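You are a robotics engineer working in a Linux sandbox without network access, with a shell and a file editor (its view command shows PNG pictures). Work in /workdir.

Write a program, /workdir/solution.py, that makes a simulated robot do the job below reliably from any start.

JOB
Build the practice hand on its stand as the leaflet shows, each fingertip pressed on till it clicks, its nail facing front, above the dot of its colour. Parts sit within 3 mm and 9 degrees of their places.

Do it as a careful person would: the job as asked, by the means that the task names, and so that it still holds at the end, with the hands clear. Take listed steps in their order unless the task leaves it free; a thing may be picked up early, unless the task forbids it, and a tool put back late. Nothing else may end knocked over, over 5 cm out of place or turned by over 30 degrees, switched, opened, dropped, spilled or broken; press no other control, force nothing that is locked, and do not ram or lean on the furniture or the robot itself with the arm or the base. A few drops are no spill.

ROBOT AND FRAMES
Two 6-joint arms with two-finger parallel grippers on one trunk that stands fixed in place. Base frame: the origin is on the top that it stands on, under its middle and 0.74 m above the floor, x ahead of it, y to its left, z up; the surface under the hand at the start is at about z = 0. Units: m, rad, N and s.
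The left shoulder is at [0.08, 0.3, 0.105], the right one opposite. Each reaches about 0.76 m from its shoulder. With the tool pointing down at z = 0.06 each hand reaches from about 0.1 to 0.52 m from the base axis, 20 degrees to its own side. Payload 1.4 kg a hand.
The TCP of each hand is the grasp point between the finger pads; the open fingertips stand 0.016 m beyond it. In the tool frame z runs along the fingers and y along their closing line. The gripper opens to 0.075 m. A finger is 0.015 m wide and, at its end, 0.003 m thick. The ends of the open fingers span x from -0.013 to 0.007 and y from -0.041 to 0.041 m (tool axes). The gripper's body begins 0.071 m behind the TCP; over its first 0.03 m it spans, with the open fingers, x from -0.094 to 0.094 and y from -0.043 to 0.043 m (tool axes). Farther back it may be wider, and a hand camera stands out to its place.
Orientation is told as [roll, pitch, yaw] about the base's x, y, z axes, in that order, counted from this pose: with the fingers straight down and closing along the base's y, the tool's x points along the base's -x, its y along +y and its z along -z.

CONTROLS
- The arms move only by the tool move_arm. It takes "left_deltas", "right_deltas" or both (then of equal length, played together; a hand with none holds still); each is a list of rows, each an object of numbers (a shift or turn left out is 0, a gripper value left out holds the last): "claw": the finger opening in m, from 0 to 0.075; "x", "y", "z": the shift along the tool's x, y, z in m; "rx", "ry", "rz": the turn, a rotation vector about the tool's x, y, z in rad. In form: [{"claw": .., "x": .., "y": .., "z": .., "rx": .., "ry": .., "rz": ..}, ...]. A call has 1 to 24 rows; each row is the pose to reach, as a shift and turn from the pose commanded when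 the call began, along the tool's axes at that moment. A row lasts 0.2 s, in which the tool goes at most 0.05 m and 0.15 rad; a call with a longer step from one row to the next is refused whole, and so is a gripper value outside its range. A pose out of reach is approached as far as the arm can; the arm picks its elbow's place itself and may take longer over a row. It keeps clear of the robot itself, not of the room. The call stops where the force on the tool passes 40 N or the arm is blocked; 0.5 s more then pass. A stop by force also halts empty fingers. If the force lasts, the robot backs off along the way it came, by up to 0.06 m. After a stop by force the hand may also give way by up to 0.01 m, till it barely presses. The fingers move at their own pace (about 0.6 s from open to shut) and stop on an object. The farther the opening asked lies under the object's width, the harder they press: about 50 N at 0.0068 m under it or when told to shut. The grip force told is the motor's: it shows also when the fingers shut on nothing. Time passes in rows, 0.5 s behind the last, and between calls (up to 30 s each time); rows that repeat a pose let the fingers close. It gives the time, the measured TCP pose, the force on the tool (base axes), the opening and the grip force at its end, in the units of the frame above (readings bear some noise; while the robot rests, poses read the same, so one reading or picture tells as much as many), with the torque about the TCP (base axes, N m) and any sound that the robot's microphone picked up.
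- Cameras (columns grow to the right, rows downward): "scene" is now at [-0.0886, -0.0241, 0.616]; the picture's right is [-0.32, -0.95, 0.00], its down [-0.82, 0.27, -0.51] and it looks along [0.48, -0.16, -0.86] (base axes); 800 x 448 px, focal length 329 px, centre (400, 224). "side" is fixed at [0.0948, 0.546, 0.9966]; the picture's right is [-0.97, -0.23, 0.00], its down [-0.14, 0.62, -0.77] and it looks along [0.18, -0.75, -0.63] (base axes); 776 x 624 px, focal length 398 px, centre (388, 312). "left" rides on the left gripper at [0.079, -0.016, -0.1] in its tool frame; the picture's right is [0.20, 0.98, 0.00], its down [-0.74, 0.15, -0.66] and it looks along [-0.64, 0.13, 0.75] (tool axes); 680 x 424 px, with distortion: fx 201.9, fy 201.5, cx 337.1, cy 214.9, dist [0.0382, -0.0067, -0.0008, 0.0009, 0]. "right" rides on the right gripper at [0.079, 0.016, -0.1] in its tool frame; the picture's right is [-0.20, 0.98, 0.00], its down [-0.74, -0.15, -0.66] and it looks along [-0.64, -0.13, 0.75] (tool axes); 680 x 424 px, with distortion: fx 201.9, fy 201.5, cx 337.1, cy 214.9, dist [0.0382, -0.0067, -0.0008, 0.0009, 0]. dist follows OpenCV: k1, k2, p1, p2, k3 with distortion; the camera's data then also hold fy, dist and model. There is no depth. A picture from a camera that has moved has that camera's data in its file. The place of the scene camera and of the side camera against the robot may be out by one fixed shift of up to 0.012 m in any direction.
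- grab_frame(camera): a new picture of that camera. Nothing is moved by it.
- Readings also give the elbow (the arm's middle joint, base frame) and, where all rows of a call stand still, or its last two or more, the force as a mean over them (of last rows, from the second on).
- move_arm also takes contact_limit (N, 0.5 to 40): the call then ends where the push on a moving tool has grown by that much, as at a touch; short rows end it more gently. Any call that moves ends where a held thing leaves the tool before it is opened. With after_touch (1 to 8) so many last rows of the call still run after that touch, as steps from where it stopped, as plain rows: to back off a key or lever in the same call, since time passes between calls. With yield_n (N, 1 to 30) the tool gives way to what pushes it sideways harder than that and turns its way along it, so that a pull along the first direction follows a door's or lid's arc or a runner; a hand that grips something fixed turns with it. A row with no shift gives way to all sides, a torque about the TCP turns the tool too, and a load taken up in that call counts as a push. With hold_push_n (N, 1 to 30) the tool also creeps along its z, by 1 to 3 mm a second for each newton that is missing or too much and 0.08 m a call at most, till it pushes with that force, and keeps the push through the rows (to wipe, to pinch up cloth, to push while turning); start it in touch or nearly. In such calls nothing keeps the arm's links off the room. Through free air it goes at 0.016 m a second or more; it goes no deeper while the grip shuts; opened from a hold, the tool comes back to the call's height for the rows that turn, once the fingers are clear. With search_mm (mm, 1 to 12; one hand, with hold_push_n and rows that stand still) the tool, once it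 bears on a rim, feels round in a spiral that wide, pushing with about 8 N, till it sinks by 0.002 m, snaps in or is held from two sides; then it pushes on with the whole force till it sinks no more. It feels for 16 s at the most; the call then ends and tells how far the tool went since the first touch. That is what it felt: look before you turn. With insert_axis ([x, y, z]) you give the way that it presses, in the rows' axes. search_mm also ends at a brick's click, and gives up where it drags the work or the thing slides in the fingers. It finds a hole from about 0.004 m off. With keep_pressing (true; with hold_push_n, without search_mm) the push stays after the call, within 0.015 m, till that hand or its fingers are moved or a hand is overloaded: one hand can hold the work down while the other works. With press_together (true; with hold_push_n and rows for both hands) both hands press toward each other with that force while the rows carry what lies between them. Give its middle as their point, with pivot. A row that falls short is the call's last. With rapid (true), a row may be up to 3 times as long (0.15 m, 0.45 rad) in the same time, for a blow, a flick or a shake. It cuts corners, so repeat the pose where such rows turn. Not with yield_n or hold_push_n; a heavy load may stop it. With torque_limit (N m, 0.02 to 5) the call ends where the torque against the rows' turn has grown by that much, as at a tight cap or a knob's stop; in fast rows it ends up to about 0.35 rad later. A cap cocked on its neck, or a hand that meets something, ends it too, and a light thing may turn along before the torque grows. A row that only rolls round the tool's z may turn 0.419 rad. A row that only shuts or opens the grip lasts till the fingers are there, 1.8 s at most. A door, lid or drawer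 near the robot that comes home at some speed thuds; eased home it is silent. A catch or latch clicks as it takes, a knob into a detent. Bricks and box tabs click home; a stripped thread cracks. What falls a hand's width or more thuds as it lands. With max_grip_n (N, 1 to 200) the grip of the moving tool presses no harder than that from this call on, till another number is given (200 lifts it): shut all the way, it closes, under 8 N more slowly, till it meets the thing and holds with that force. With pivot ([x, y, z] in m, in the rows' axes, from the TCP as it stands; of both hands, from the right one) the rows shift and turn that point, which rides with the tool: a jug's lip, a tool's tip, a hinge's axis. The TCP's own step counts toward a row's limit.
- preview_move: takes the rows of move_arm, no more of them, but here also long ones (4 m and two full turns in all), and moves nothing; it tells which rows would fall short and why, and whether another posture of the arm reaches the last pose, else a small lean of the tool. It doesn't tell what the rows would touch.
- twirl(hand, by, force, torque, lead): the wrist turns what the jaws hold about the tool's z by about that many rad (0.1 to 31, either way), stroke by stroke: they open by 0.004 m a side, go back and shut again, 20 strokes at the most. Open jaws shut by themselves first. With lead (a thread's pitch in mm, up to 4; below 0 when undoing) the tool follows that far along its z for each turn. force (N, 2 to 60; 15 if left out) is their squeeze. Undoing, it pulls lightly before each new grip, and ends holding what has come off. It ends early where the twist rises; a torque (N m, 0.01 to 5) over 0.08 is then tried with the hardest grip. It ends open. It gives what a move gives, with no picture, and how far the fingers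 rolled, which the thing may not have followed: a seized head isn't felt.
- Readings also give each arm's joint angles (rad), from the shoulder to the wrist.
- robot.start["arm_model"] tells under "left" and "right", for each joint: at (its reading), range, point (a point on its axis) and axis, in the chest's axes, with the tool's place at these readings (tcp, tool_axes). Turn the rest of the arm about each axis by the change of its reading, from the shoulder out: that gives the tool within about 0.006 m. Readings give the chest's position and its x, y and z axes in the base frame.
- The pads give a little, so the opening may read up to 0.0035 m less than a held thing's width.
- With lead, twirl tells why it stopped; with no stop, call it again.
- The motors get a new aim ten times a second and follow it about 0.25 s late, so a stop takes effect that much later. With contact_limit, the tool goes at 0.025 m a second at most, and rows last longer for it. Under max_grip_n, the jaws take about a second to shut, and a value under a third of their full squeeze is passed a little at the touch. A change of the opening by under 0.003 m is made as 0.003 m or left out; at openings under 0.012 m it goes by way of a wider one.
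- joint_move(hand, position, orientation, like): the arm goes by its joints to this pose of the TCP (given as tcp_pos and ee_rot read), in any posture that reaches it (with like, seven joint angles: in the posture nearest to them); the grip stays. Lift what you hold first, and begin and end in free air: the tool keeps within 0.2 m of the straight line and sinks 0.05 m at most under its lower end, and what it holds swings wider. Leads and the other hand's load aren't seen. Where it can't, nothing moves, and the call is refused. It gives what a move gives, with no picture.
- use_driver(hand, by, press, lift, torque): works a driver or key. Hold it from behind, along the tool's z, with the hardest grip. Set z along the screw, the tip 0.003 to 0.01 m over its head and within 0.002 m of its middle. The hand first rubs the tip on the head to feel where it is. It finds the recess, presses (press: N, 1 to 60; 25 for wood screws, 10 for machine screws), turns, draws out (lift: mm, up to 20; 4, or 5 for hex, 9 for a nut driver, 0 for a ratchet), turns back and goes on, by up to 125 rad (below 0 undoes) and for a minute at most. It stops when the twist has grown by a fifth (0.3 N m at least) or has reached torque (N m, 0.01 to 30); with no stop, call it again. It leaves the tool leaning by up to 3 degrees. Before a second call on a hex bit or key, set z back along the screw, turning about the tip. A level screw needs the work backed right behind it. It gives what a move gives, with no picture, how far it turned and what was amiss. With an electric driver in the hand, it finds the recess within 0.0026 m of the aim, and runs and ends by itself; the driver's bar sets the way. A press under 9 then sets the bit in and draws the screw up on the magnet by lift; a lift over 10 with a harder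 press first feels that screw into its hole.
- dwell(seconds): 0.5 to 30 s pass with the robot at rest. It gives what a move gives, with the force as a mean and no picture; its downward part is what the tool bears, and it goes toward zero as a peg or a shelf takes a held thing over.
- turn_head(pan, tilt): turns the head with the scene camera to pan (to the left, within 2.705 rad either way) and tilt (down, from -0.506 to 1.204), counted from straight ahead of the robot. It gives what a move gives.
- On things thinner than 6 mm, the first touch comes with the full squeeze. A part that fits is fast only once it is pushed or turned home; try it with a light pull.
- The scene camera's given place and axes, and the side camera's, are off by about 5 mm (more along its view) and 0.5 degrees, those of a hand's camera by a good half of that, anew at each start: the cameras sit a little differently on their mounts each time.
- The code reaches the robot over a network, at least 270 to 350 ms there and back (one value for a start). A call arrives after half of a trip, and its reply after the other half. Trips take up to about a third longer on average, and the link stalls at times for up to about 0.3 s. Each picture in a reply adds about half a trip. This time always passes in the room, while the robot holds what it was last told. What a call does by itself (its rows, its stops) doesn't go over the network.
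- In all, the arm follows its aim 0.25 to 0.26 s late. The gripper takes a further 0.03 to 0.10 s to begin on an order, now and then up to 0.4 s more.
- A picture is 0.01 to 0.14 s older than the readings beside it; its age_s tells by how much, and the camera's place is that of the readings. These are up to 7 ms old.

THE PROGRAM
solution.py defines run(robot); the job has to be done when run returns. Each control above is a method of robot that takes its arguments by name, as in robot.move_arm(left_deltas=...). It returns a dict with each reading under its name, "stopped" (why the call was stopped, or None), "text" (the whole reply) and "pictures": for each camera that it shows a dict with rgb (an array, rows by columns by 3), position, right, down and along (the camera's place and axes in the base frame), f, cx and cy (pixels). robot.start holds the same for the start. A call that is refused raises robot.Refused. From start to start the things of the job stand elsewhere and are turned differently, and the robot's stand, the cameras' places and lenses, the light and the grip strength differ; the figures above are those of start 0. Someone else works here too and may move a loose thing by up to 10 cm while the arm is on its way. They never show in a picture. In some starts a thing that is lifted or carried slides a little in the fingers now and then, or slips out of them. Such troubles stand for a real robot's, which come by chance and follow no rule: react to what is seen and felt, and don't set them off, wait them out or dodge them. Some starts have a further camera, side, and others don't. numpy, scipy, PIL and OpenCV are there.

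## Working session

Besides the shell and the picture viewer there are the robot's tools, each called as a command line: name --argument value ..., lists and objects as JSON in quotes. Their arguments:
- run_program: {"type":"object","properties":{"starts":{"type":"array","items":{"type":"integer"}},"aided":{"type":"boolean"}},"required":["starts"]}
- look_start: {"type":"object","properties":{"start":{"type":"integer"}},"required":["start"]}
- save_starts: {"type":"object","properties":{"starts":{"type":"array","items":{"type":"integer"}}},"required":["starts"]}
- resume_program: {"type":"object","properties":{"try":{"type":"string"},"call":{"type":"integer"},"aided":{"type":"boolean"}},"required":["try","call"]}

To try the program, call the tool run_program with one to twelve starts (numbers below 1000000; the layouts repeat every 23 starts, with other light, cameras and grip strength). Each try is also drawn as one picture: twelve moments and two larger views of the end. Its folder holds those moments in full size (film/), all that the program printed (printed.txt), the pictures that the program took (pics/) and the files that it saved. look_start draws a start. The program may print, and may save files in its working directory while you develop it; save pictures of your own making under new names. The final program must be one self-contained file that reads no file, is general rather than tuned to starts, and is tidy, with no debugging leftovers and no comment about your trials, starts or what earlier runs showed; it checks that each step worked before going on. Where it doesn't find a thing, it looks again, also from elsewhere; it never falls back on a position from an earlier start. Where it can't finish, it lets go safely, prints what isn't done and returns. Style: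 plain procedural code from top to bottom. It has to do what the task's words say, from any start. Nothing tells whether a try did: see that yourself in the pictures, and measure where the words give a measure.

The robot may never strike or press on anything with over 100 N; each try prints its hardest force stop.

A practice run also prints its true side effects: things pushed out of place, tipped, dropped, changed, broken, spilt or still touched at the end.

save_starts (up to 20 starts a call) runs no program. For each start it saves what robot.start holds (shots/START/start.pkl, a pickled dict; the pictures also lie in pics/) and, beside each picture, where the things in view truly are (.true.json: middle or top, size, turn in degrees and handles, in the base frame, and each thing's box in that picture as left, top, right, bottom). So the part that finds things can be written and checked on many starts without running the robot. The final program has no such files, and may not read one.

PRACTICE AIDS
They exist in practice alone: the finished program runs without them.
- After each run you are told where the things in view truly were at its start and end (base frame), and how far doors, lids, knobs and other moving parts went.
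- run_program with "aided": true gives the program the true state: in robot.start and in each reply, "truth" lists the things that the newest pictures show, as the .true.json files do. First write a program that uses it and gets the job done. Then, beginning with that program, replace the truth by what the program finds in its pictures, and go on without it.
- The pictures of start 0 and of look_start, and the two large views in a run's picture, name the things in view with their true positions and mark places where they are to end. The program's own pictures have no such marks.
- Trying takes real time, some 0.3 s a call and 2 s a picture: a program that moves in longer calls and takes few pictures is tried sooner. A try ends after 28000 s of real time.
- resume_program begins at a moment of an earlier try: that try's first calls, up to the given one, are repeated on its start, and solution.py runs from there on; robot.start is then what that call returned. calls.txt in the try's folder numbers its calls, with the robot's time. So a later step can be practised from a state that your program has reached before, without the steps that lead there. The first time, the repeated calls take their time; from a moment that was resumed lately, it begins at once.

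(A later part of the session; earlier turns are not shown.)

```bash
cd /workdir && cat src/h_move.py src/i_plan.py src/k_hands.py
```

```text
# ---------------------------------------------------------------- moving
# A joint stays behind its aim by its friction, so each aim is set ahead by the lag last seen in that direction.

PLAY = np.array([8, 19, 18, 21, 21, 13]) * 0.001
STICKING = 0.0025
ROW_KEYS = ('x', 'y', 'z', 'rx', 'ry', 'rz')
JOINT_SETS = [np.flatnonzero(k >> np.arange(6) & 1) for k in range(64)]


def require(condition, trouble):
    if not condition:
        raise RuntimeError(trouble)


def take_aim(job, hand):
    """Set the arm's aim to where the arm is, so that it is known again."""
    reading, arm = job['reading'], job['arms'][hand]
    arm.update(aim=arm['read'], effort=np.zeros(6))
    note(job, job['robot'].joint_move(hand=hand, position=list(reading[hand + '_tcp_pos']), orientation=list(reading[hand + '_ee_rot'])))


def send(job, hand, aims, claw=None, stride=1.0, **options):
    """Take the arm's aim through these joint angles, with rows added where a step is too long for one."""
    arm, steps = job['arms'][hand], []
    require(np.isfinite(aims).all(), 'a pose is out of reach')
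    aims = [arm['aim'], *np.clip(aims, LOWEST + 0.004, HIGHEST - 0.004)]
    for a, b in zip(aims, aims[1:]):
        step = offset(forward(FOOT[hand], a), forward(FOOT[hand], b))
        count = int(max(norm(step[:3]) / 0.042, norm(step[3:]) / 0.13, abs(b - a).max() / 0.25) / stride) + 1
        steps += list(np.linspace(a, b, count + 1)[1:])
    for k in range(0, len(steps), 24):
        now = forward(FOOT[hand], arm['aim'])
        rows = [dict(zip(ROW_KEYS, offset(now, T).tolist())) for T in forward(FOOT[hand], np.array(steps[k:k + 24]))]
        rows = rows if claw is None else [dict(row, claw=float(np.clip(claw, 0, 0.075))) for row in rows]
        note(job, job['robot'].move_arm(**{hand + '_deltas': rows}, **options))
        arm['aim'], stopped = steps[k:k + 24][-1], job['reading']['stopped']
        job['clicks'] += 'click' in job['reading']['text']
        if stopped:
            take_aim(job, hand)
        require(not stopped, f'the move was stopped ({stopped})')


def lag_of(arm, way):
    """The lead that joints need to go their way (1 or -1), or to rest midway (0)."""
    return arm['lag'].mean(0) + way * np.diff(arm['lag'], axis=0)[0] / 2


def follow(job, hand, path, claw=None, stride=1.0):
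    """Take the links through these angles and leave them at rest."""
    arm, path = job['arms'][hand], np.array(path)
    require(np.isfinite(path).all(), 'a pose is out of reach')
    last, going, way, aims = joints_of(job, hand), np.zeros(6), arm['way'], []
    for q, read in zip(path, path - misreading(arm) - sag(path)):
        moving = (abs(q - last) > 0.0008) | (np.sign(q - last) == going)
        going, last = np.where(moving, np.sign(q - last), going), np.where(moving, q, last)
        way = np.where(going == 0, way, going)
        aims.append(read + BACKLASH * way + lag_of(arm, going))
    wanted = aims[-1] - lag_of(arm, going)
    arm.update(way=way, effort=np.zeros(6))
    send(job, hand, aims + aims[-1:] * 2 + [wanted + lag_of(arm, 0)], claw, stride)
    short = np.clip(wanted - arm['read'], -0.008, 0.008)
    arm['lag'] += 0.4 * short * np.array([going < 0, going > 0])
    arm['lag'] = np.clip(arm['lag'], PLAY * [[-2.0], [0.1]], PLAY * [[-0.1], [2.0]])


def straight(job, hand, T, step=0.006):
    """Joint angles that take the tool from where it is to T in a straight line."""
    now = where(job, hand)
    way, about = T[:3, 3] - now[:3, 3], offset(now, T)[3:]
    count = int(max(norm(way) / step, norm(about) / (6 * step))) + 1
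    return backward(foot_of(job, hand), np.array([pose(now[:3, :3] @ turn(about * t), now[:3, 3] + way * t) for t in np.arange(1, count + 1) / count]))


def trim(job, hand, riding, goal, allowed, times=4):
    """Bring a pose that rides on the tool to the goal by turning few joints, since each one stops a little off."""
    for _ in range(times):
        q, T = joints_of(job, hand), where(job, hand) @ riding
        error, slopes = offset(T, goal) / allowed, joint_slopes(foot_of(job, hand), q, T) / allowed[:, None]
        best, least = np.zeros(6), error @ error - 1
        for joints in JOINT_SETS[1:]:
            change = np.zeros(6)
            change[joints] = np.linalg.lstsq(slopes[:, joints], error, rcond=None)[0]
            left = norm(error - slopes @ change) ** 2 + ((0.7 * STICKING * slopes[:, joints]) ** 2).sum() + (norm(change) / 0.05) ** 2
            if left < least:
                best, least = change, left
        if not best.any():
            return
        follow(job, hand, [q + best])


def bear(job, hand, riding, steps):
    """Push with a point that rides on the tool: each step is a pose for it and a force and torque in its axes."""
    arm, foot, aims = job['arms'][hand], foot_of(job, hand), []
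    for T, wrench in steps:
        q, above = backward(foot, np.array([T, T @ shift(0, 0, 0.004)]) @ inverse(riding))
        require(np.isfinite([q, above]).all(), 'a pose is out of reach')
        arm.update(effort=joint_slopes(foot, q, T).T @ wrench, way=np.sign(q - above))
        aims.append(q - misreading(arm) - sag(q, arm['effort']) + BACKLASH * arm['way'] + lag_of(arm, np.clip((q - above) / 0.003, -1, 1)) + arm['effort'] / STIFFNESS)
    send(job, hand, aims)


def relax(job, hand):
    """Stop pushing, and leave the links where they are."""
    arm = job['arms'][hand]
    read = arm['read'] + arm['sag'] - sag(arm['read'])
    arm['effort'] = np.zeros(6)
    send(job, hand, [read + lag_of(arm, 0)] * 2)


# ---------------------------------------------------------------- finding ways

FREE = 0.022
JOINT_REACH = np.array([0.45, 0.45, 0.4, 0.27, 0.2, 0.14])


def carried_balls(job, hand, gap):
    held = job['arms'][hand]['holds']
    balls = gripper_balls(hand, gap)
    return balls if held is None else np.vstack([balls, load_balls(held, job['things'][held]['pose'])])


def between(a, b, step=0.012):
    return np.linspace(a, b, int(norm((b - a) * JOINT_REACH) / step) + 2)


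def way_out(job, hand, q, gap):
    """The straight way (joint angles, from q on) that leads best from a tight spot into free air."""
    foot, balls, obstacles = foot_of(job, hand), carried_balls(job, hand, gap), surroundings(job, hand)
    T, steps = forward(foot, q), np.arange(0, 0.125, 0.007)
    inward = unit((foot[:3, 3] - T[:3, 3]) * [1, 1, 0])
    best, most = q[None], -np.inf
    for way in (-T[:3, 2], EZ - T[:3, 2], EZ, EZ + inward, EZ - inward, EZ - T[:3, 2] - T[:3, 0], EZ - T[:3, 2] + T[:3, 0]):
        chain = backward(foot, np.array([moved(T, d * unit(way)) for d in steps]))
        room = room_for(job, hand, chain, balls, obstacles, FREE)
        worst = np.minimum.accumulate(room)
        gain = np.where(worst >= min(0.5 * room[0], room[0] - 0.001), room + 3 * (worst - room[0]) - 0.04 * steps, -np.inf)
        if gain.max() > most + 0.002:
            best, most = chain[:gain.argmax() + 1], gain.max()
        if most > FREE - 0.004:
            break
    return best


def find_way(job, hand, start, goal, gap):
    """Corners (joint angles) of a free way from start to goal; None if none is found."""
    foot, random = foot_of(job, hand), job['random']
    balls, obstacles = carried_balls(job, hand, gap), surroundings(job, hand)
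    misread = misreading(job['arms'][hand])
    ends = np.clip([start, goal], LOWEST + misread + 0.031, HIGHEST + misread - 0.031)
    slack = room_for(job, hand, ends, balls, obstacles)
    slack = np.minimum(0.7 * slack, slack - 0.001)

    def is_free(q):
        need = (slack + 0.12 * norm((q[:, None] - ends) * JOINT_REACH)).min(1)
        return room_for(job, hand, q, balls, obstacles) >= np.minimum(need, 0.027)

    if is_free(between(*ends)).all():
        return list(ends)
    nodes = [backward(foot, np.array([moved(T, d * way) for T in forward(foot, ends) for way in (EZ, -T[:3, 2]) for d in (0.03, 0.06, 0.12)]))]
    for count in (150, 500):
        share = random.uniform(-0.3, 1.3, (count, 1)).clip(0, 1)
        nodes.append(ends[0] + share * (goal - ends[0]) + random.uniform(0.15, 1, (count, 1)) * random.normal([0, -0.2, -0.2, -0.2, 0, 0], 0.45, (count, 6)))
        q = np.vstack(nodes)
        q = q[~np.isnan(q).any(1)]
        q = np.vstack([ends, q[is_free(q)]])
        length, checked = norm((q[:, None] - q) * JOINT_REACH) ** 1.2 + 0.04, set()
        for _ in range(count):
            cost, before = dijkstra(length, indices=0, return_predecessors=True)
            if np.isinf(cost[1]):
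                break
            chain = [1]
            while chain[0] != 0:
                chain.insert(0, before[chain[0]])
            for a, b in zip(chain, chain[1:]):
                if (a, b) not in checked and not is_free(between(q[a], q[b])).all():
                    length[a, b] = length[b, a] = 0
                    break
                checked.add((a, b))
            else:
                return list(q[chain])
    return None


def get_clear(job, hand):
    """Leave a tight spot."""
    chain = way_out(job, hand, joints_of(job, hand), job['arms'][hand]['gap'])
    if len(chain) > 1:
        follow(job, hand, chain[1:])


def travel(job, hand, goal, claw=None):
    """Take the arm to the goal (joint angles) through free air."""
    get_clear(job, hand)
    corners = find_way(job, hand, joints_of(job, hand), goal, max(job['arms'][hand]['gap'], claw or 0))
    require(corners is not None, 'there is no free way')
    follow(job, hand, [q for a, b in zip(corners, corners[1:]) for q in [*between(a, b, 0.045)[1:], b]], claw)


# ---------------------------------------------------------------- choosing grips

def half_width(name, z, around):
    """Half the width of a part's body at height z (mm), along a line turned from front-to-back."""
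    rows = SHAPES[name]['lofts'][0] / MM
    a, b, r = (np.interp(z, rows[:, 0], rows[:, k]) for k in (1, 2, 3))
    return (a - r) * abs(np.sin(around * DEG)) + (b - r) * abs(np.cos(around * DEG)) + r


def grip_spots(name):
    """Where a part can be held: height (mm), turn of the closing line from front-to-back (degrees), depth in the jaws (mm), cost."""
    if name == 'wrist':
        return [(z, around, depth, around / 90) for z in (32, 22) for around in (0, 90) for depth in (1, 8)]
    if name == 'palm':
        return [(z, 0, depth, cost) for z, cost in ((72, 0), (56, 0.1), (40, 0.4)) for depth in (1, 8)]
    if name in FINGERS:
        spots = [(FINGERS[name][0] - 7, 9, 0.3), (FINGERS[name][0] - 13, 6, 0.1), (0.6 * FINGERS[name][0], 2, 0)]
    else:
        spots = [(11, 7, 0), (14, 10, 0.2)]
    return [(z, around, depth, cost + 0.5 * abs(np.sin(2 * around * DEG))) for z, depth, cost in spots for around in range(-75, 91, 15)]


def grips_on(name):
    """Tool poses in a part's axes that hold it, with the width between the jaws and a cost for each."""
    tools, widths, costs = [], [], []
    for z, around, depth, cost in grip_spots(name):
        for half_turn in (0, 180):
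            for tilt in (*range(-120, -20, 10), *range(-20, 61, 5), *range(70, 121, 10)):
                tools.append(shift(0, 0, z * MM) @ spin(EZ, (around + half_turn) * DEG) @ spin(EY, -tilt * DEG)
                             @ pose(POINTING_DOWN) @ shift((0.5 + 0.2 * depth) * MM, 0, -depth * MM))
                widths.append(round(4 * half_width(name, z, around)) / 2 * MM)
                costs.append(cost + ((tilt - 10) / 60) ** 2)
    grips = dict(tool=np.array(tools), width=np.array(widths), cost=np.array(costs))
    fits = np.zeros(len(tools), bool)
    for width in np.unique(widths):
        balls = balls_at(grips['tool'][grips['width'] == width], gripper_balls('left', width + 0.008))
        fits[grips['width'] == width] = clearance([obstacle(SHAPES[name], np.eye(4))], balls, 0.01) > 0.0015
    return {key: value[fits] for key, value in grips.items()}


BACK_OFF = 0.022


def peg_length(name):
    return 0.007 if name in TIPS else 0.012 if name in FINGERS else 0.016


def grip_room(job, hand, grips, at, way_out, slack, obstacles):
    """The room that each grip leaves with the part at pose `at`: coming with open jaws, and leaving with it along way_out."""
    foot, tools = foot_of(job, hand), at @ grips['tool']
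    stages = [(tools, slack), (tools @ shift(0, 0, -BACK_OFF), slack), (shift(*way_out) @ tools, -0.001), (tools @ shift(0, 0, -BACK_OFF / 2), slack)]
    angles = [backward(foot, T) for T, _ in stages]
    read = np.array(angles) - misreading(job['arms'][hand])
    ease = np.minimum(read - LOWEST, HIGHEST - read).min((0, 2))
    room = np.where(ease > 0.04, 0.012, -1.0)
    for q, (_, opening) in zip(angles, stages):
        for width in np.unique(grips['width']):
            rows = np.flatnonzero((room > 0) & (grips['width'] == width))
            room[rows] = np.minimum(room[rows], room_for(job, hand, q[rows], gripper_balls(hand, width + 2 * opening), obstacles, 0.012))
    return room, np.nan_to_num(ease), angles[0]


# ---------------------------------------------------------------- taking a part and putting it in its place

IN_SOCKET = doubt(0.3, 1.5, tilt=0.9, height=0.25)


def in_tool_axes(job, hand, name, spread):
    """Let a held part have moved in the jaws, by a spread given along the tool's axes at the TCP."""
    at, change = job['things'][name]['at'], swing(where(job, hand), where(job, name))
    job['cov'][at, at] += change @ np.diag(spread ** 2) @ change.T


def grasp(job, hand, name, grip):
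    """Close the jaws on a part and lift it out of its socket."""
    arm, claw = job['arms'][hand], min(grip['width'] + 2 * grip['slack'], 0.075)

    def tool(back):
        return where(job, name) @ grip['tool'] @ shift(0, 0, -back)

    travel(job, hand, way_out(job, hand, backward(foot_of(job, hand), tool(BACK_OFF)), claw)[-1], claw)
    look(job, hand)
    follow(job, hand, straight(job, hand, tool(BACK_OFF), 0.008))
    look(job, hand)
    trim(job, hand, np.eye(4), tool(BACK_OFF), np.array([1.5, 0.7, 3, 25, 25, 25]) * MM, 2)
    follow(job, hand, straight(job, hand, tool(0)))
    look(job, hand)
    trim(job, hand, np.eye(4), tool(0), np.array([0.9, 0.6, 1.2, 15, 20, 20]) * MM, 3)
    send(job, hand, [arm['aim']], claw=0, max_grip_n=7)
    send(job, hand, [arm['aim']] * 2, claw=0, max_grip_n=200)
    require(abs(arm['gap'] - grip['width']) < 0.005, 'the jaws did not close on it')
    hand_over(job, name, hand)
    arm['holds'] = name
    in_tool_axes(job, hand, name, np.array([0.4, 1.0, 0.4, 25, 15, 25]) * MM)
    look(job, hand)
    up = peg_length(name) + 0.008
    follow(job, hand, straight(job, hand, moved(where(job, hand), up * EZ), 0.003))
    in_tool_axes(job, hand, name, np.array([0.3, 0.3, 0.3, 10, 15, 10]) * MM)
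    look(job, hand)


def lead_of(name):
    """The pose of the end with which a part goes on or in, in the part's axes."""
    return shift(0, 0, 0 if name in TIPS else -peg_length(name))


def misfit(job, name, on, seat):
    """How far a part's leading end is from where it ends up, in the seat's axes."""
    return offset(where(job, on) @ seat @ lead_of(name), where(job, name) @ lead_of(name))


def land(job, hand, name, on, seat, aside):
    """Hover over a socket and lower the part into its mouth by the shoulder alone, which leaves the other joints still."""
    depth, foot = peg_length(name), foot_of(job, hand)
    for height in (0.003, 0.002):
        look(job, hand)
        goal = where(job, on) @ seat @ lead_of(name) @ shift(*aside, depth + height)
        sinking = joint_slopes(foot, joints_of(job, hand), goal)[:, 1]
        sinking = sinking / -sinking[2]
        riding = job['things'][name]['pose'] @ lead_of(name)
        trim(job, hand, riding, nudged(goal, -height * sinking * [1, 1, 0, 1, 1, 1]), np.array([0.35, 0.35, 1.0, 12, 12, 20]) * MM)
    q = joints_of(job, hand)
    turn_by = (misfit(job, name, on, seat)[2] - depth + 0.004) / -joint_slopes(foot, q, goal)[2, 1]
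    follow(job, hand, [q + np.eye(6)[1] * turn_by * share for share in (0.5, 1)])


def push(job, hand, name, on, seat, steps):
    """Push a held part along its seat's axis: each step is a height, a downward force, two sideways forces and a twist."""
    end = where(job, on) @ seat @ lead_of(name)
    bear(job, hand, job['things'][name]['pose'] @ lead_of(name),
         [(end @ shift(0, 0, height), np.array([x, y, -down, 0, 0, twist])) for height, down, x, y, twist in steps])
    return misfit(job, name, on, seat)


def slide_home(job, hand, name, on, seat):
    """Ease a part from the mouth of its socket down to its seat, wiggling where it catches; gives the height left."""
    now, wiggles = misfit(job, name, on, seat), [1.5, 2.5, 3.5, 5]
    while now[2] > 0.0012 and norm(now[:2]) < 0.004:
        before, low = now[2], max(now[2] - 0.005, -0.002)
        now = push(job, hand, name, on, seat, [((before + low) / 2, 1, 0, 0, 0)] + [(low, 2, 0, 0, 0)] * 2)
        if now[2] > max(0.0012, before - 0.0012):
            if not wiggles:
                break
            force, low = wiggles.pop(0), now[2] - 0.003
            rounds = np.repeat([0, 180, 90, 270, 45, 225, 135, 315], 2) * DEG
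            now = push(job, hand, name, on, seat, [(low, 3, force * np.cos(t), force * np.sin(t), 0.1 * force * np.sin(2 * t + 1)) for t in rounds] + [(low, 3, 0, 0, 0)] * 2)
    return now[2]


def insert(job, hand, name, on, seat):
    """Put the held part on its seat."""
    depth = peg_length(name)

    def tool(height):
        return where(job, on) @ seat @ shift(0, 0, height) @ inverse(job['things'][name]['pose'])

    travel(job, hand, way_out(job, hand, backward(foot_of(job, hand), tool(depth + 0.008)), job['arms'][hand]['gap'])[-1])
    in_tool_axes(job, hand, name, np.array([0.2, 0.1, 0.2, 4, 6, 4]) * MM)
    look(job, hand)
    for attempt in range(12):
        follow(job, hand, straight(job, hand, tool(depth + 0.005)))
        aside = 0.0006 * np.sqrt(max(attempt - 1, 0)) * np.array([np.cos(2.4 * attempt), np.sin(2.4 * attempt)])
        land(job, hand, name, on, seat, aside)
        if misfit(job, name, on, seat)[2] < depth - 0.0015 and slide_home(job, hand, name, on, seat) < 0.0012:
            return
        relax(job, hand)
        shake(job, on)
    require(False, 'it does not go in')


def let_go(job, hand, name, on, seat, grip):
    """Open the jaws and back away."""
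    arm = job['arms'][hand]
    relax(job, hand)
    send(job, hand, [arm['aim']] * 2, claw=max(grip['width'], arm['gap']) + 2 * grip['leeway'])
    arm['holds'] = None
    put(job, name, on, seat, IN_SOCKET)
    shake(job, on)
    follow(job, hand, straight(job, hand, where(job, hand) @ shift(0, 0, -BACK_OFF), 0.005))
    look(job, hand)
```

```bash
cd /workdir && cat dv.py xl.py solution.py tl.py zv.py truth.py
```

```text
"dev loader: execs src pieces + drawing helpers"
import glob,pickle,sys,time,json,os
for _f in sorted(glob.glob('/workdir/src/*.py')): exec(compile(open(_f).read(),_f,'exec'))
np.set_printoptions(precision=3,suppress=True,linewidth=220)
def draw(view,lines,z=2,crop=None,txt=None):
    im=(np.clip(view['rgb'][:,:,::-1]*.85,0,1)**.8*255).astype(np.uint8)
    x0=y0=0
    if crop is not None:
        x0,y0,w,h=[int(c) for c in crop]; x0=int(np.clip(x0,0,im.shape[1]-w)); y0=int(np.clip(y0,0,im.shape[0]-h)); im=im[y0:y0+h,x0:x0+w]
    im=cv2.resize(im,None,fx=z,fy=z,interpolation=cv2.INTER_CUBIC)
    for l in (lines.values() if isinstance(lines,dict) else lines):
        for i,uv in enumerate(l['uv']):
            c=(0,220,0) if 'weight' not in l or l['weight'][i]>.2 else (0,0,255)
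            p=((uv-[x0,y0]+0.5)*z-0.5)
            if z>=2.5: cv2.circle(im,(int(p[0]*16),int(p[1]*16)),12,c,-1,cv2.LINE_AA,4)
            else: cv2.circle(im,(int(round(p[0])),int(round(p[1]))),0,c,-1)
    if txt is not None: cv2.putText(im,str(txt),(5,20),0,0.55,(0,0,255),2)
    return im
def tile(ims,n,path):
    ims=list(ims)
    while len(ims)%n: ims.append(ims[0]*0)
    cv2.imwrite(path,np.vstack([np.hstack(ims[i:i+n]) for i in range(0,len(ims),n)]))
TN={'hand stand':'stand','practice little finger':'little finger','practice finger':'finger','practice long finger':'long finger','practice thumb':'thumb','wrist piece':'wrist','palm piece':'palm','finger holder':'finger holder','palm holder':'palm holder',**{c+' fingertip':c+' tip' for c in('red','pink','yellow','teal','blue')}}
def true_poses(things):
    "upright things only are right"
    out={}
    for t in things:
        n=TN.get(t['name'])
        if n is None: continue
        c=np.array(t['centre']); R=turn(EZ*t['yaw']*DEG)
        z=PLATES[n]*MM if n in PLATES else t['foot_top_z'][0]+(0 if n in TIPS else .016 if n in('wrist','palm') else .012)
        T=pose(R,[c[0],c[1],z])
        if n=='palm': T=T@shift(-0.0135,0,0)
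        if n=='finger': out.setdefault('_f',[]).append(T)
        elif t['tilt']<12: out[n]=T
    if 'finger holder' in out:
        for T in out.get('_f',[]): out['index finger' if (inverse(out['finger holder'])@T)[0,3]<0 else 'ring finger']=T
    out.pop('_f',0)
    return out
def seed_truth(job,things,spread=1.):
    TP=true_poses(things)
    for n in PLATES: put(job,n,None,TP[n],doubt(spread,spread/2,0.05,0.1))
    for n,T in TP.items():
        if n in PLATES: continue
        on,S=STORES[n]
        if norm((TP[on]@S)[:3,3]-T[:3,3])<.004: put(job,n,on,S,doubt(.4,1.5,.7,.2))
        else: put(job,n,None,T,doubt(1.5,3,5 if n=='wrist' else 1,1))
"experiment helpers"
import sys; sys.path.insert(0,'/workdir')
exec(open('/workdir/dv.py').read())
import truth as TR, copy
NV=[0]; CALLS=[0]
class Spy:
    def __init__(s,r): s.r=r; s.start=r.start; s.Refused=r.Refused; s.lastpic=None
    def __getattr__(s,k):
        f=getattr(s.r,k)
        def g(**a):
            CALLS[0]+=1; r=f(**a)
            if k=='grab_frame': s.lastpic=r['pictures'][a['camera']]; s.truth=r.get('truth')
            else:
                extra=[l for l in r['text'].split('\n') if l and not l.startswith(('left_','right_','chest','clock','head','right joints allow','left joints allow'))]
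                if extra or r['stopped']: print('   ! call',CALLS[0],k,r['stopped'],extra)
            return r
        return g
_look=look
def state(job): return copy.deepcopy({k:v for k,v in job.items() if k not in('robot','reading')})
def look(job,hand,names=None,tries=1,tag=''):
    b=snapshot(job); before={n:inverse(where(job,hand)@mount_of(job,hand))@where(job,n) for n in known(job)}
    v=_look(job,hand,names,tries); NV[0]+=1; os.makedirs('views',exist_ok=True)
    held=job['arms'][hand]['holds']
    tag=tag or sys._getframe(1).f_code.co_name
    print('  look',NV[0],tag,' '.join('%s %.0f'%(n[:3]+n[5:6].strip(),100*x['support']) for n,x in v['lines'].items() if len(x['uv'])>25),'' if held is None else '| '+mm(offset(before[held],inverse(v['camera'])@where(job,held))))
    cv2.imwrite('views/%03d.jpg'%NV[0],draw(v,v['lines'],3,(200,70,280,220),'%d %s'%(NV[0],tag)))
    pickle.dump(dict(pic=job['robot'].lastpic,state=state(job),hand=hand,tag=tag),open('views/%03d.pkl'%NV[0],'wb'))
    return v
def checkpoint(job,name):
    pickle.dump(state(job),open(f'cp_{name}.pkl','wb')); print('CHECKPOINT',name,'call',CALLS[0])
def resume(robot,path):
    job=pickle.load(open(path,'rb')); job['robot']=Spy(robot); note(job,robot.start if 'right_tcp_pos' in robot.start else robot.dwell(seconds=.5)); return job
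def leaflet_obstacle(s):
    t=[t for t in TR.things(s%23) if 'leaflet' in t['name']]
    c,yaw=(t[0]['centre'],t[0]['yaw']) if t else ([.302,-.629,0],133) if s%23==21 else ([.52,0,0],-90)
    return obstacle(dict(lofts=[loft([(0,210,97,1,0,0),(265,210,12,1,0,85)])*MM],centre=np.array([0,0,.1]),radius=.29),pose(turn(EZ*yaw*DEG),[c[0],c[1],0]),.01)
def desc(G): return 'z%.0f t%.0f p%.0f'%((G@shift(0,0,.007))[2,3]*1e3,np.degrees(np.arctan2(-G[2,0],-G[2,2])),np.degrees(np.arctan2(-G[0,1],G[1,1])))
def F(job,h):
    r=job['reading']; return np.array(r.get(h+'_mean force',r[h+'_wrist_force']))
def err(job,h,T): 
    W=where(job,h); return (np.r_[W[:3,3]-T[:3,3],turn_vector(W[:3,:3]@T[:3,:3].T)]*1e3).round(1)
def choose(job,h,n):
    g=grips_on(n); ob=surroundings(job,h,[n]); up=EZ*(peg_length(n)+.013); on,S=SEATS[n]; best=None
    r1,e1,q1=grip_room(job,h,g,where(job,n),up,.005,ob)
    for flip in([0,np.pi] if n not in TIPS and n!='palm' else [0]):
        r2,e2,q2=grip_room(job,h,g,where(job,on)@S@spin(EZ,flip),up,.0012,ob)
        c=np.where((r1>.002)&(r2>.0005),g['cost']+.002/np.maximum(r2,1e-4)+.002/np.maximum(r1,1e-4)+.03/np.maximum(np.minimum(e1,e2),.01),99); k=c.argmin()
        if best is None or c[k]<best[0]: best=(c[k],g['tool'][k],g['width'][k],S@spin(EZ,flip))
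    print('grip',n,'cost %.2f'%best[0],desc(best[1]),best[2])
    return best if best[0]<99 else None
def begin(robot,s,h='right'):
    job=new_job(Spy(robot)); seed_truth(job,TR.things(s%23)); job['room']=[leaflet_obstacle(s)]
    for k in HANDS: take_aim(job,k)
    travel(job,'left',np.array([1.0,-.7,1.5,1.2,0,0]))
    for i,q in enumerate([[-.5,-.1,1.6,1.4,.6,-1.6],[.6,-.2,1.7,1.4,.6,-1.6],[.3,-.3,1.9,1.4,0,0],[.6,-.2,1.7,1.4,-.6,1.6]]):
        attempt(travel,job,h,np.array(q,float)); look(job,h,tries=5 if i==0 else 1,tag='survey')
    return job

def attempt(f,*a):
    try: f(*a); return True
    except RuntimeError as e: print('   TROUBLE',f.__name__,e); return False
ORDER=['wrist','palm','thumb','little finger','ring finger','index finger','long finger','red tip','blue tip','teal tip','pink tip','yellow tip']
def start_of(robot): return int(os.getcwd().split('start')[-1])
def wrap(name,after):
    f=globals()[name]
    def g(*a,**k):
        c=CALLS[0]; r=f(*a,**k); after(r,CALLS[0]-c,*a,**k); return r
    g.__name__=name; globals()[name]=g
def mm(v): return ' '.join('%.1f'%(x*1e3) for x in v)
def FT(job,h): return 'F '+' '.join('%.0f'%x for x in F(job,h))+' gap %.1f'%(job['arms'][h]['gap']*1e3)
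wrap('trim',lambda r,c,job,h,rid,goal,*a:print('    trim',c,mm(offset(goal,where(job,h)@rid))))
wrap('land',lambda r,c,job,h,n,on,S,aside:print('   land',mm(aside),':',mm(misfit(job,n,on,S)-np.eye(6)[2]*peg_length(n)),FT(job,h)))
wrap('push',lambda r,c,job,h,n,on,S,st:print('   push','wiggle %g'%st[0][2] if len(st)>8 else '%.1f %gN'%(st[-1][0]*1e3,st[-1][1]),':',mm(r),FT(job,h)))
wrap('let_go',lambda r,c,job,h,n,on,S,g:print('  RESULT',n,mm(offset(S,job['things'][n]['pose'])),'call',CALLS[0]))
exec(open('/workdir/xl.py').read())
def run(robot):
    s=start_of(robot); h='right'; job=begin(robot,s); arm=job['arms'][h]
    for n in ORDER:
        if job['things'][n]['pose'] is None or not rides_on(job,SEATS[n][0],'stand'): print('skip',n); continue
        r=choose(job,h,n)
        if r is None: continue
        c,G,w,S=r; grip=dict(tool=G,width=w,slack=.005,leeway=.002); on=SEATS[n][0]
        grasp(job,h,n,grip); job['cur']=(n,on,S,grip); checkpoint(job,n.split()[0]+'_held')
        if n in TIPS:
            if not attempt(insert,job,h,n,on,S): return
            for f in(6,10,14,18,22,26): push(job,h,n,on,S,[(misfit(job,n,on,S)[2]-.002,f,0,0,0)]*3)
        else: insert(job,h,n,on,S)
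        let_go(job,h,n,on,S,grip); checkpoint(job,n.split()[0])
    print('end')
import sys,cv2,numpy as np
d=sys.argv[1]; ids=[int(a) for a in sys.argv[2:]]
ims=[cv2.imread(f'{d}/views/{i:03d}.jpg') for i in ids]
n=2 if len(ims)<=4 else 3
while len(ims)%n: ims.append(ims[0]*0)
im=np.vstack([np.hstack(ims[i:i+n]) for i in range(0,len(ims),n)])
if im.shape[1]>1700: im=cv2.resize(im,None,fx=1700/im.shape[1],fy=1700/im.shape[1],interpolation=cv2.INTER_AREA)
cv2.imwrite('/workdir/v/t.jpg',im)
"zv.py run id [id..] : zoom with the stored (post-fit) state, no refit"
exec(open('/workdir/dv.py').read())
def load(d,i):
    r=pickle.load(open(f'{d}/views/{i:03d}.pkl','rb')); job=r['state']; h=r['hand']
    for a in job['arms'].values(): a.setdefault('effort',np.zeros(6))
    v=dict(prepare(r['pic'],np.median(job['arms'][h]['tints'],0)),hand=h); return job,v,r
def lines_of(job,v,sp=2.):
    pl=scene_in_camera(job,v['hand']); return [outline(v,pl,k,sp) for k in range(len(known(job)))]
if __name__=='__main__':
    d=sys.argv[1]; crop=eval(sys.argv[2]); ims=[]
    for i in sys.argv[3:]:
        job,v,r=load(d,int(i)); ims.append(draw(v,lines_of(job,v,3),crop[4],crop[:4],i+' '+r['tag']))
    tile(ims,min(len(ims),max(1,1700//ims[0].shape[1])),'v/t.jpg')
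import json,glob,pickle
def things(s):
    T={}
    for f in sorted(glob.glob(f'/workdir/shots/{s}/pics/*.true.json')):
        for t in json.load(open(f))['things']:
            T[(t['name'],tuple(t['centre']))]=t
    return [T[k] for k in sorted(T)]
def start(s): return pickle.load(open(f'/workdir/shots/{s}/start.pkl','rb'))
```

```bash
cd /workdir && ls runs/018_start2 runs/018_start19 && sed -n '/grip long finger/,$p' runs/018_start2/printed.txt | head -90
```

```text
runs/018_start19:
calls.txt
cp_blue.pkl
cp_blue_held.pkl
cp_index.pkl
cp_index_held.pkl
cp_little.pkl
cp_little_held.pkl
cp_long.pkl
cp_long_held.pkl
cp_palm.pkl
cp_palm_held.pkl
cp_pink.pkl
cp_pink_held.pkl
cp_ring.pkl
cp_ring_held.pkl
cp_thumb.pkl
cp_thumb_held.pkl
cp_wrist.pkl
cp_wrist_held.pkl
cp_yellow.pkl
cp_yellow_held.pkl
film
film.png
pics
printed.txt
solution.py
views

runs/018_start2:
calls.txt
cp_index.pkl
cp_index_held.pkl
cp_little.pkl
cp_little_held.pkl
cp_long_held.pkl
cp_palm.pkl
cp_palm_held.pkl
cp_ring.pkl
cp_ring_held.pkl
cp_thumb.pkl
cp_thumb_held.pkl
cp_wrist.pkl
cp_wrist_held.pkl
film
film.png
pics
printed.txt
solution.py
views
grip long finger cost 1.62 z51 t35 p15 0.0165
  look 59 grasp finr 80 lonf 72 redi 64 pint 65 teat 67 blut 67 
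  look 60 grasp finr 83 lonf 66 redi 59 pint 66 teat 66 blut 57 
    trim 1 -0.0 0.5 -0.5 -8.0 -1.1 1.3
  look 61 grasp finr 83 lonf 63 redi 61 pint 65 teat 68 
    trim 1 0.2 0.1 0.1 -3.6 0.2 5.3
  look 62 grasp finr 83 lonf 62 redi 52 pint 71 teat 69 | 0.3 -0.3 -0.3 -6.8 -6.0 -0.1
  look 63 grasp finr 82 lonf 47 redi 55 pint 61 teat 60 | 1.0 0.2 -0.1 2.6 -16.1 1.8
CHECKPOINT long_held call 213
  look 64 insert sta 94 palh 96 wri 71 pal 72 thu 62 ind 46 | -0.1 -0.1 -0.1 0.9 0.3 0.1
  look 65 land sta 94 palh 97 pal 71 thu 66 ind 55 | 0.0 -0.0 -0.1 -0.5 -0.8 1.0
    trim 4 -0.8 0.7 -1.3 -9.0 2.0 -8.9
  look 66 land sta 92 palh 97 pal 71 thu 62 ind 40 | -0.0 -0.1 -0.0 -1.6 0.5 -2.0
    trim 4 0.1 -0.2 0.2 -9.8 0.0 -4.2
   land 0.0 0.0 : 0.1 0.2 -1.8 -16.4 0.1 -2.6 F -2 -0 -2 gap 15.2
   push 5.2 2N : 0.1 0.4 9.8 16.8 -6.7 -3.4 F 4 4 9 gap 15.2
   push wiggle 1.5 : -0.4 5.4 9.9 30.7 -4.5 2.2 F 1 1 3 gap 15.2
  look 67 land sta 93 palh 92 pal 72 thu 59 ind 57 lonf 41 | -0.1 -0.0 -0.0 -0.1 1.2 0.3
    trim 2 -0.1 -0.3 -0.1 -9.7 15.8 -12.5
  look 68 land sta 95 palh 97 pal 71 thu 56 ind 51 lonf 52 | 0.1 -0.0 -0.0 -1.2 -0.6 0.9
    trim 1 0.4 -0.1 -0.0 -9.5 13.4 -19.8
   land -0.0 0.0 : -0.0 1.1 -2.6 -17.3 13.1 -17.5 F -0 -1 -1 gap 15.2
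   push 4.4 2N : -0.1 1.1 8.9 20.4 7.7 -15.5 F 6 1 9 gap 15.2
   push wiggle 1.5 : 0.5 2.8 8.9 23.9 1.3 -5.4 F 3 1 6 gap 15.2
   push 3.9 2N : 0.6 2.9 8.7 25.2 1.6 -5.0 F 5 3 8 gap 15.2
   push wiggle 2.5 : 0.3 -5.0 5.5 -3.9 -3.2 -7.6 F -0 0 0 gap 15.2
  look 69 land sta 94 palh 98 pal 72 thu 44 ind 51 lonf 47 | -0.0 -0.1 -0.0 -2.1 0.4 -0.1
    trim 1 0.1 -0.1 1.2 -22.4 3.9 3.8
  look 70 land sta 95 palh 98 pal 72 thu 40 ind 49 lonf 44 | 0.0 -0.1 -0.1 -2.4 -0.1 -0.1
    trim 4 0.5 -0.6 -0.2 -21.5 0.9 -12.0
   land 0.1 -0.6 : 0.2 -0.7 -3.1 -31.4 1.8 -9.9 F 1 0 0 gap 15.2
   push 3.9 2N : 0.7 -0.4 8.5 9.3 -6.0 -11.1 F 5 4 8 gap 15.2
   push wiggle 1.5 : 2.0 0.5 8.5 15.9 -10.6 -2.7 F 3 0 6 gap 15.2
   push 3.5 2N : 2.2 0.3 8.5 15.4 -9.7 -2.4 F 4 3 8 gap 15.2
   push wiggle 2.5 : -0.6 7.0 8.4 41.7 -1.9 -2.1 F -0 -0 1 gap 15.2
  look 71 land sta 95 palh 97 pal 76 thu 56 ind 57 lonf 36 | -0.0 -0.0 -0.1 -0.8 0.1 -1.7
    trim 0 -0.0 -0.3 0.8 -13.1 9.1 -6.4
  look 72 land sta 96 palh 98 pal 74 thu 54 ind 57 lonf 38 | -0.0 -0.0 -0.1 -0.7 0.2 -1.0
    trim 3 0.2 0.1 0.3 -13.6 3.9 -11.4
   land 0.5 0.7 : 0.9 1.7 -3.4 -25.6 6.4 -12.4 F 0 0 0 gap 15.2
   push 3.6 2N : 1.1 1.1 8.0 21.3 -4.3 -13.1 F 4 2 8 gap 15.2
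   push wiggle 1.5 : 1.2 4.9 8.1 29.7 -6.5 -2.0 F 1 0 2 gap 15.2
  look 73 land sta 96 palh 97 pal 72 thu 54 ind 59 | 0.0 -0.0 -0.0 -0.4 -0.1 -0.1
    trim 4 -0.2 1.9 0.8 -2.1 12.3 -15.5
  look 74 land sta 95 palh 94 pal 69 thu 56 ind 50 | -0.0 -0.0 -0.0 -0.1 0.3 -0.5
    trim 4 0.5 -0.1 -1.0 -1.7 12.8 -30.8
   land -1.0 -0.2 : -0.9 -0.2 -2.6 -9.2 14.7 -32.0 F 2 0 2 gap 15.2
   push 4.4 2N : 0.2 0.1 7.9 21.6 0.4 -11.1 F 4 3 8 gap 15.2
   push 2.9 2N : 0.6 0.2 7.9 22.7 -0.4 -8.4 F 4 2 8 gap 15.2
   push wiggle 1.5 : 0.7 2.1 8.0 28.4 -2.2 -4.2 F 4 1 6 gap 15.2
   push 3.0 2N : 0.9 2.1 7.8 30.7 -2.7 -5.2 F 2 1 6 gap 15.2
   push wiggle 2.5 : 1.0 5.6 8.1 42.7 -4.3 -7.3 F -0 -1 2 gap 15.2
  look 75 land sta 97 palh 96 pal 73 thu 56 ind 60 | 0.1 0.0 -0.0 -0.0 -0.1 -0.6
    trim 4 0.0 0.0 0.9 1.4 0.9 -20.3
  look 76 land sta 97 palh 98 pal 71 thu 58 ind 55 lonf 54 | 0.2 0.0 -0.0 0.1 -2.5 1.0
    trim 2 -0.2 -0.0 -0.2 -2.4 1.4 -15.6
   land 1.0 -0.6 : 0.5 -0.2 -3.9 -15.9 3.7 -15.9 F 0 0 -0 gap 15.2
   push 3.1 2N : 0.3 0.1 7.7 20.8 -3.8 -11.9 F 4 3 8 gap 15.2
   push wiggle 1.5 : 1.5 2.6 7.6 25.2 -9.9 -1.2 F 4 1 6 gap 15.2
   push 2.6 2N : 2.1 1.9 7.6 26.0 -7.7 -4.8 F 3 2 6 gap 15.2
   push wiggle 2.5 : 0.8 1.9 7.6 29.5 -8.0 -6.8 F 1 1 4 gap 15.2
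   push 2.6 2N : 0.9 1.8 7.5 29.0 -7.1 -8.6 F 3 2 7 gap 15.2
   push wiggle 3.5 : 6.7 -8.0 7.2 1.5 -28.6 -18.9 F 0 0 3 gap 15.2
  look 77 land sta 97 palh 98 pal 77 thu 55 ind 55 lonf 46 | -0.0 -0.1 -0.0 -1.2 0.3 -1.5
    trim 4 -0.4 0.2 0.6 -7.3 15.1 -21.8
  look 78 land sta 95 palh 96 pal 69 thu 59 ind 49 | -0.0 -0.0 0.0 -0.5 0.3 0.1
    trim 1 0.2 0.3 -0.2 -11.0 12.2 -22.7
   land -0.3 1.3 : -0.2 1.8 -2.9 -20.4 14.5 -25.0 F 3 2 2 gap 15.2
   push 4.1 2N : 0.2 1.4 7.3 27.8 0.5 -16.1 F 4 2 8 gap 15.2
   push 2.3 2N : 0.4 1.5 7.2 29.9 -1.1 -11.9 F 4 2 9 gap 15.2
   push wiggle 1.5 : 0.5 1.5 7.2 26.6 -2.8 -4.0 F 1 -0 4 gap 15.2
   push 2.2 2N : 0.5 1.6 7.1 27.4 -3.6 -3.1 F 2 1 6 gap 15.2
   push wiggle 2.5 : 1.4 2.9 7.4 31.4 -1.7 -4.5 F 0 0 3 gap 15.2
   push 2.4 2N : 0.8 3.2 7.4 33.0 -2.4 -1.0 F 3 2 6 gap 15.2
   push wiggle 3.5 : 0.7 -12.4 3.8 -19.4 -3.5 -9.1 F -1 0 2 gap 15.2
  look 79 land sta 84 palh 84 pal 67 thu 60 ind 52 | 0.0 -0.0 -0.0 -0.2 -0.2 -0.2
    trim 4 -0.4 -1.5 -1.1 -19.8 3.4 -10.7
  look 80 land sta 92 palh 82 wri 77 pal 72 thu 65 ind 4 lonf 39 | 0.2 0.0 -0.0 0.5 -2.7 -0.1
    trim 2 -0.2 0.2 0.8 -4.7 -5.2 -26.6
   land -0.7 -1.3 : -1.2 -0.4 -2.9 -17.1 -1.4 -25.5 F 1 0 0 gap 15.2
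   push 4.1 2N : -1.1 -0.5 7.2 13.6 -11.1 -8.4 F 3 4 8 gap 15.2
   push 2.2 2N : -1.0 -0.5 7.0 16.6 -9.4 -7.0 F 2 5 9 gap 15.2
   push wiggle 1.5 : -0.0 1.6 7.3 23.0 -10.0 -1.1 F 1 2 4 gap 15.2
   push 2.3 2N : 0.2 1.6 7.2 24.8 -11.7 -1.6 F 4 5 8 gap 15.2
   push wiggle 2.5 : -0.5 1.9 7.3 29.6 -2.5 -4.5 F 2 1 5 gap 15.2
   push 2.3 2N : 0.0 1.8 7.1 29.1 -1.6 -5.2 F 2 3 7 gap 15.2
   push wiggle 3.5 : 2.5 -4.1 6.8 15.8 -11.6 -16.4 F 1 0 2 gap 15.2
  look 81 land sta 97 palh 94 pal 75 thu 54 ind 55 | 0.1 0.0 -0.0 0.1 -0.8 -0.1
    trim 2 -0.2 0.1 0.4 -21.5 1.4 4.4
  look 82 land sta 97 palh 94 pal 71 thu 49 ind 46 lonf 40 | 0.1 0.0 -0.0 0.1 -0.7 -0.4
```

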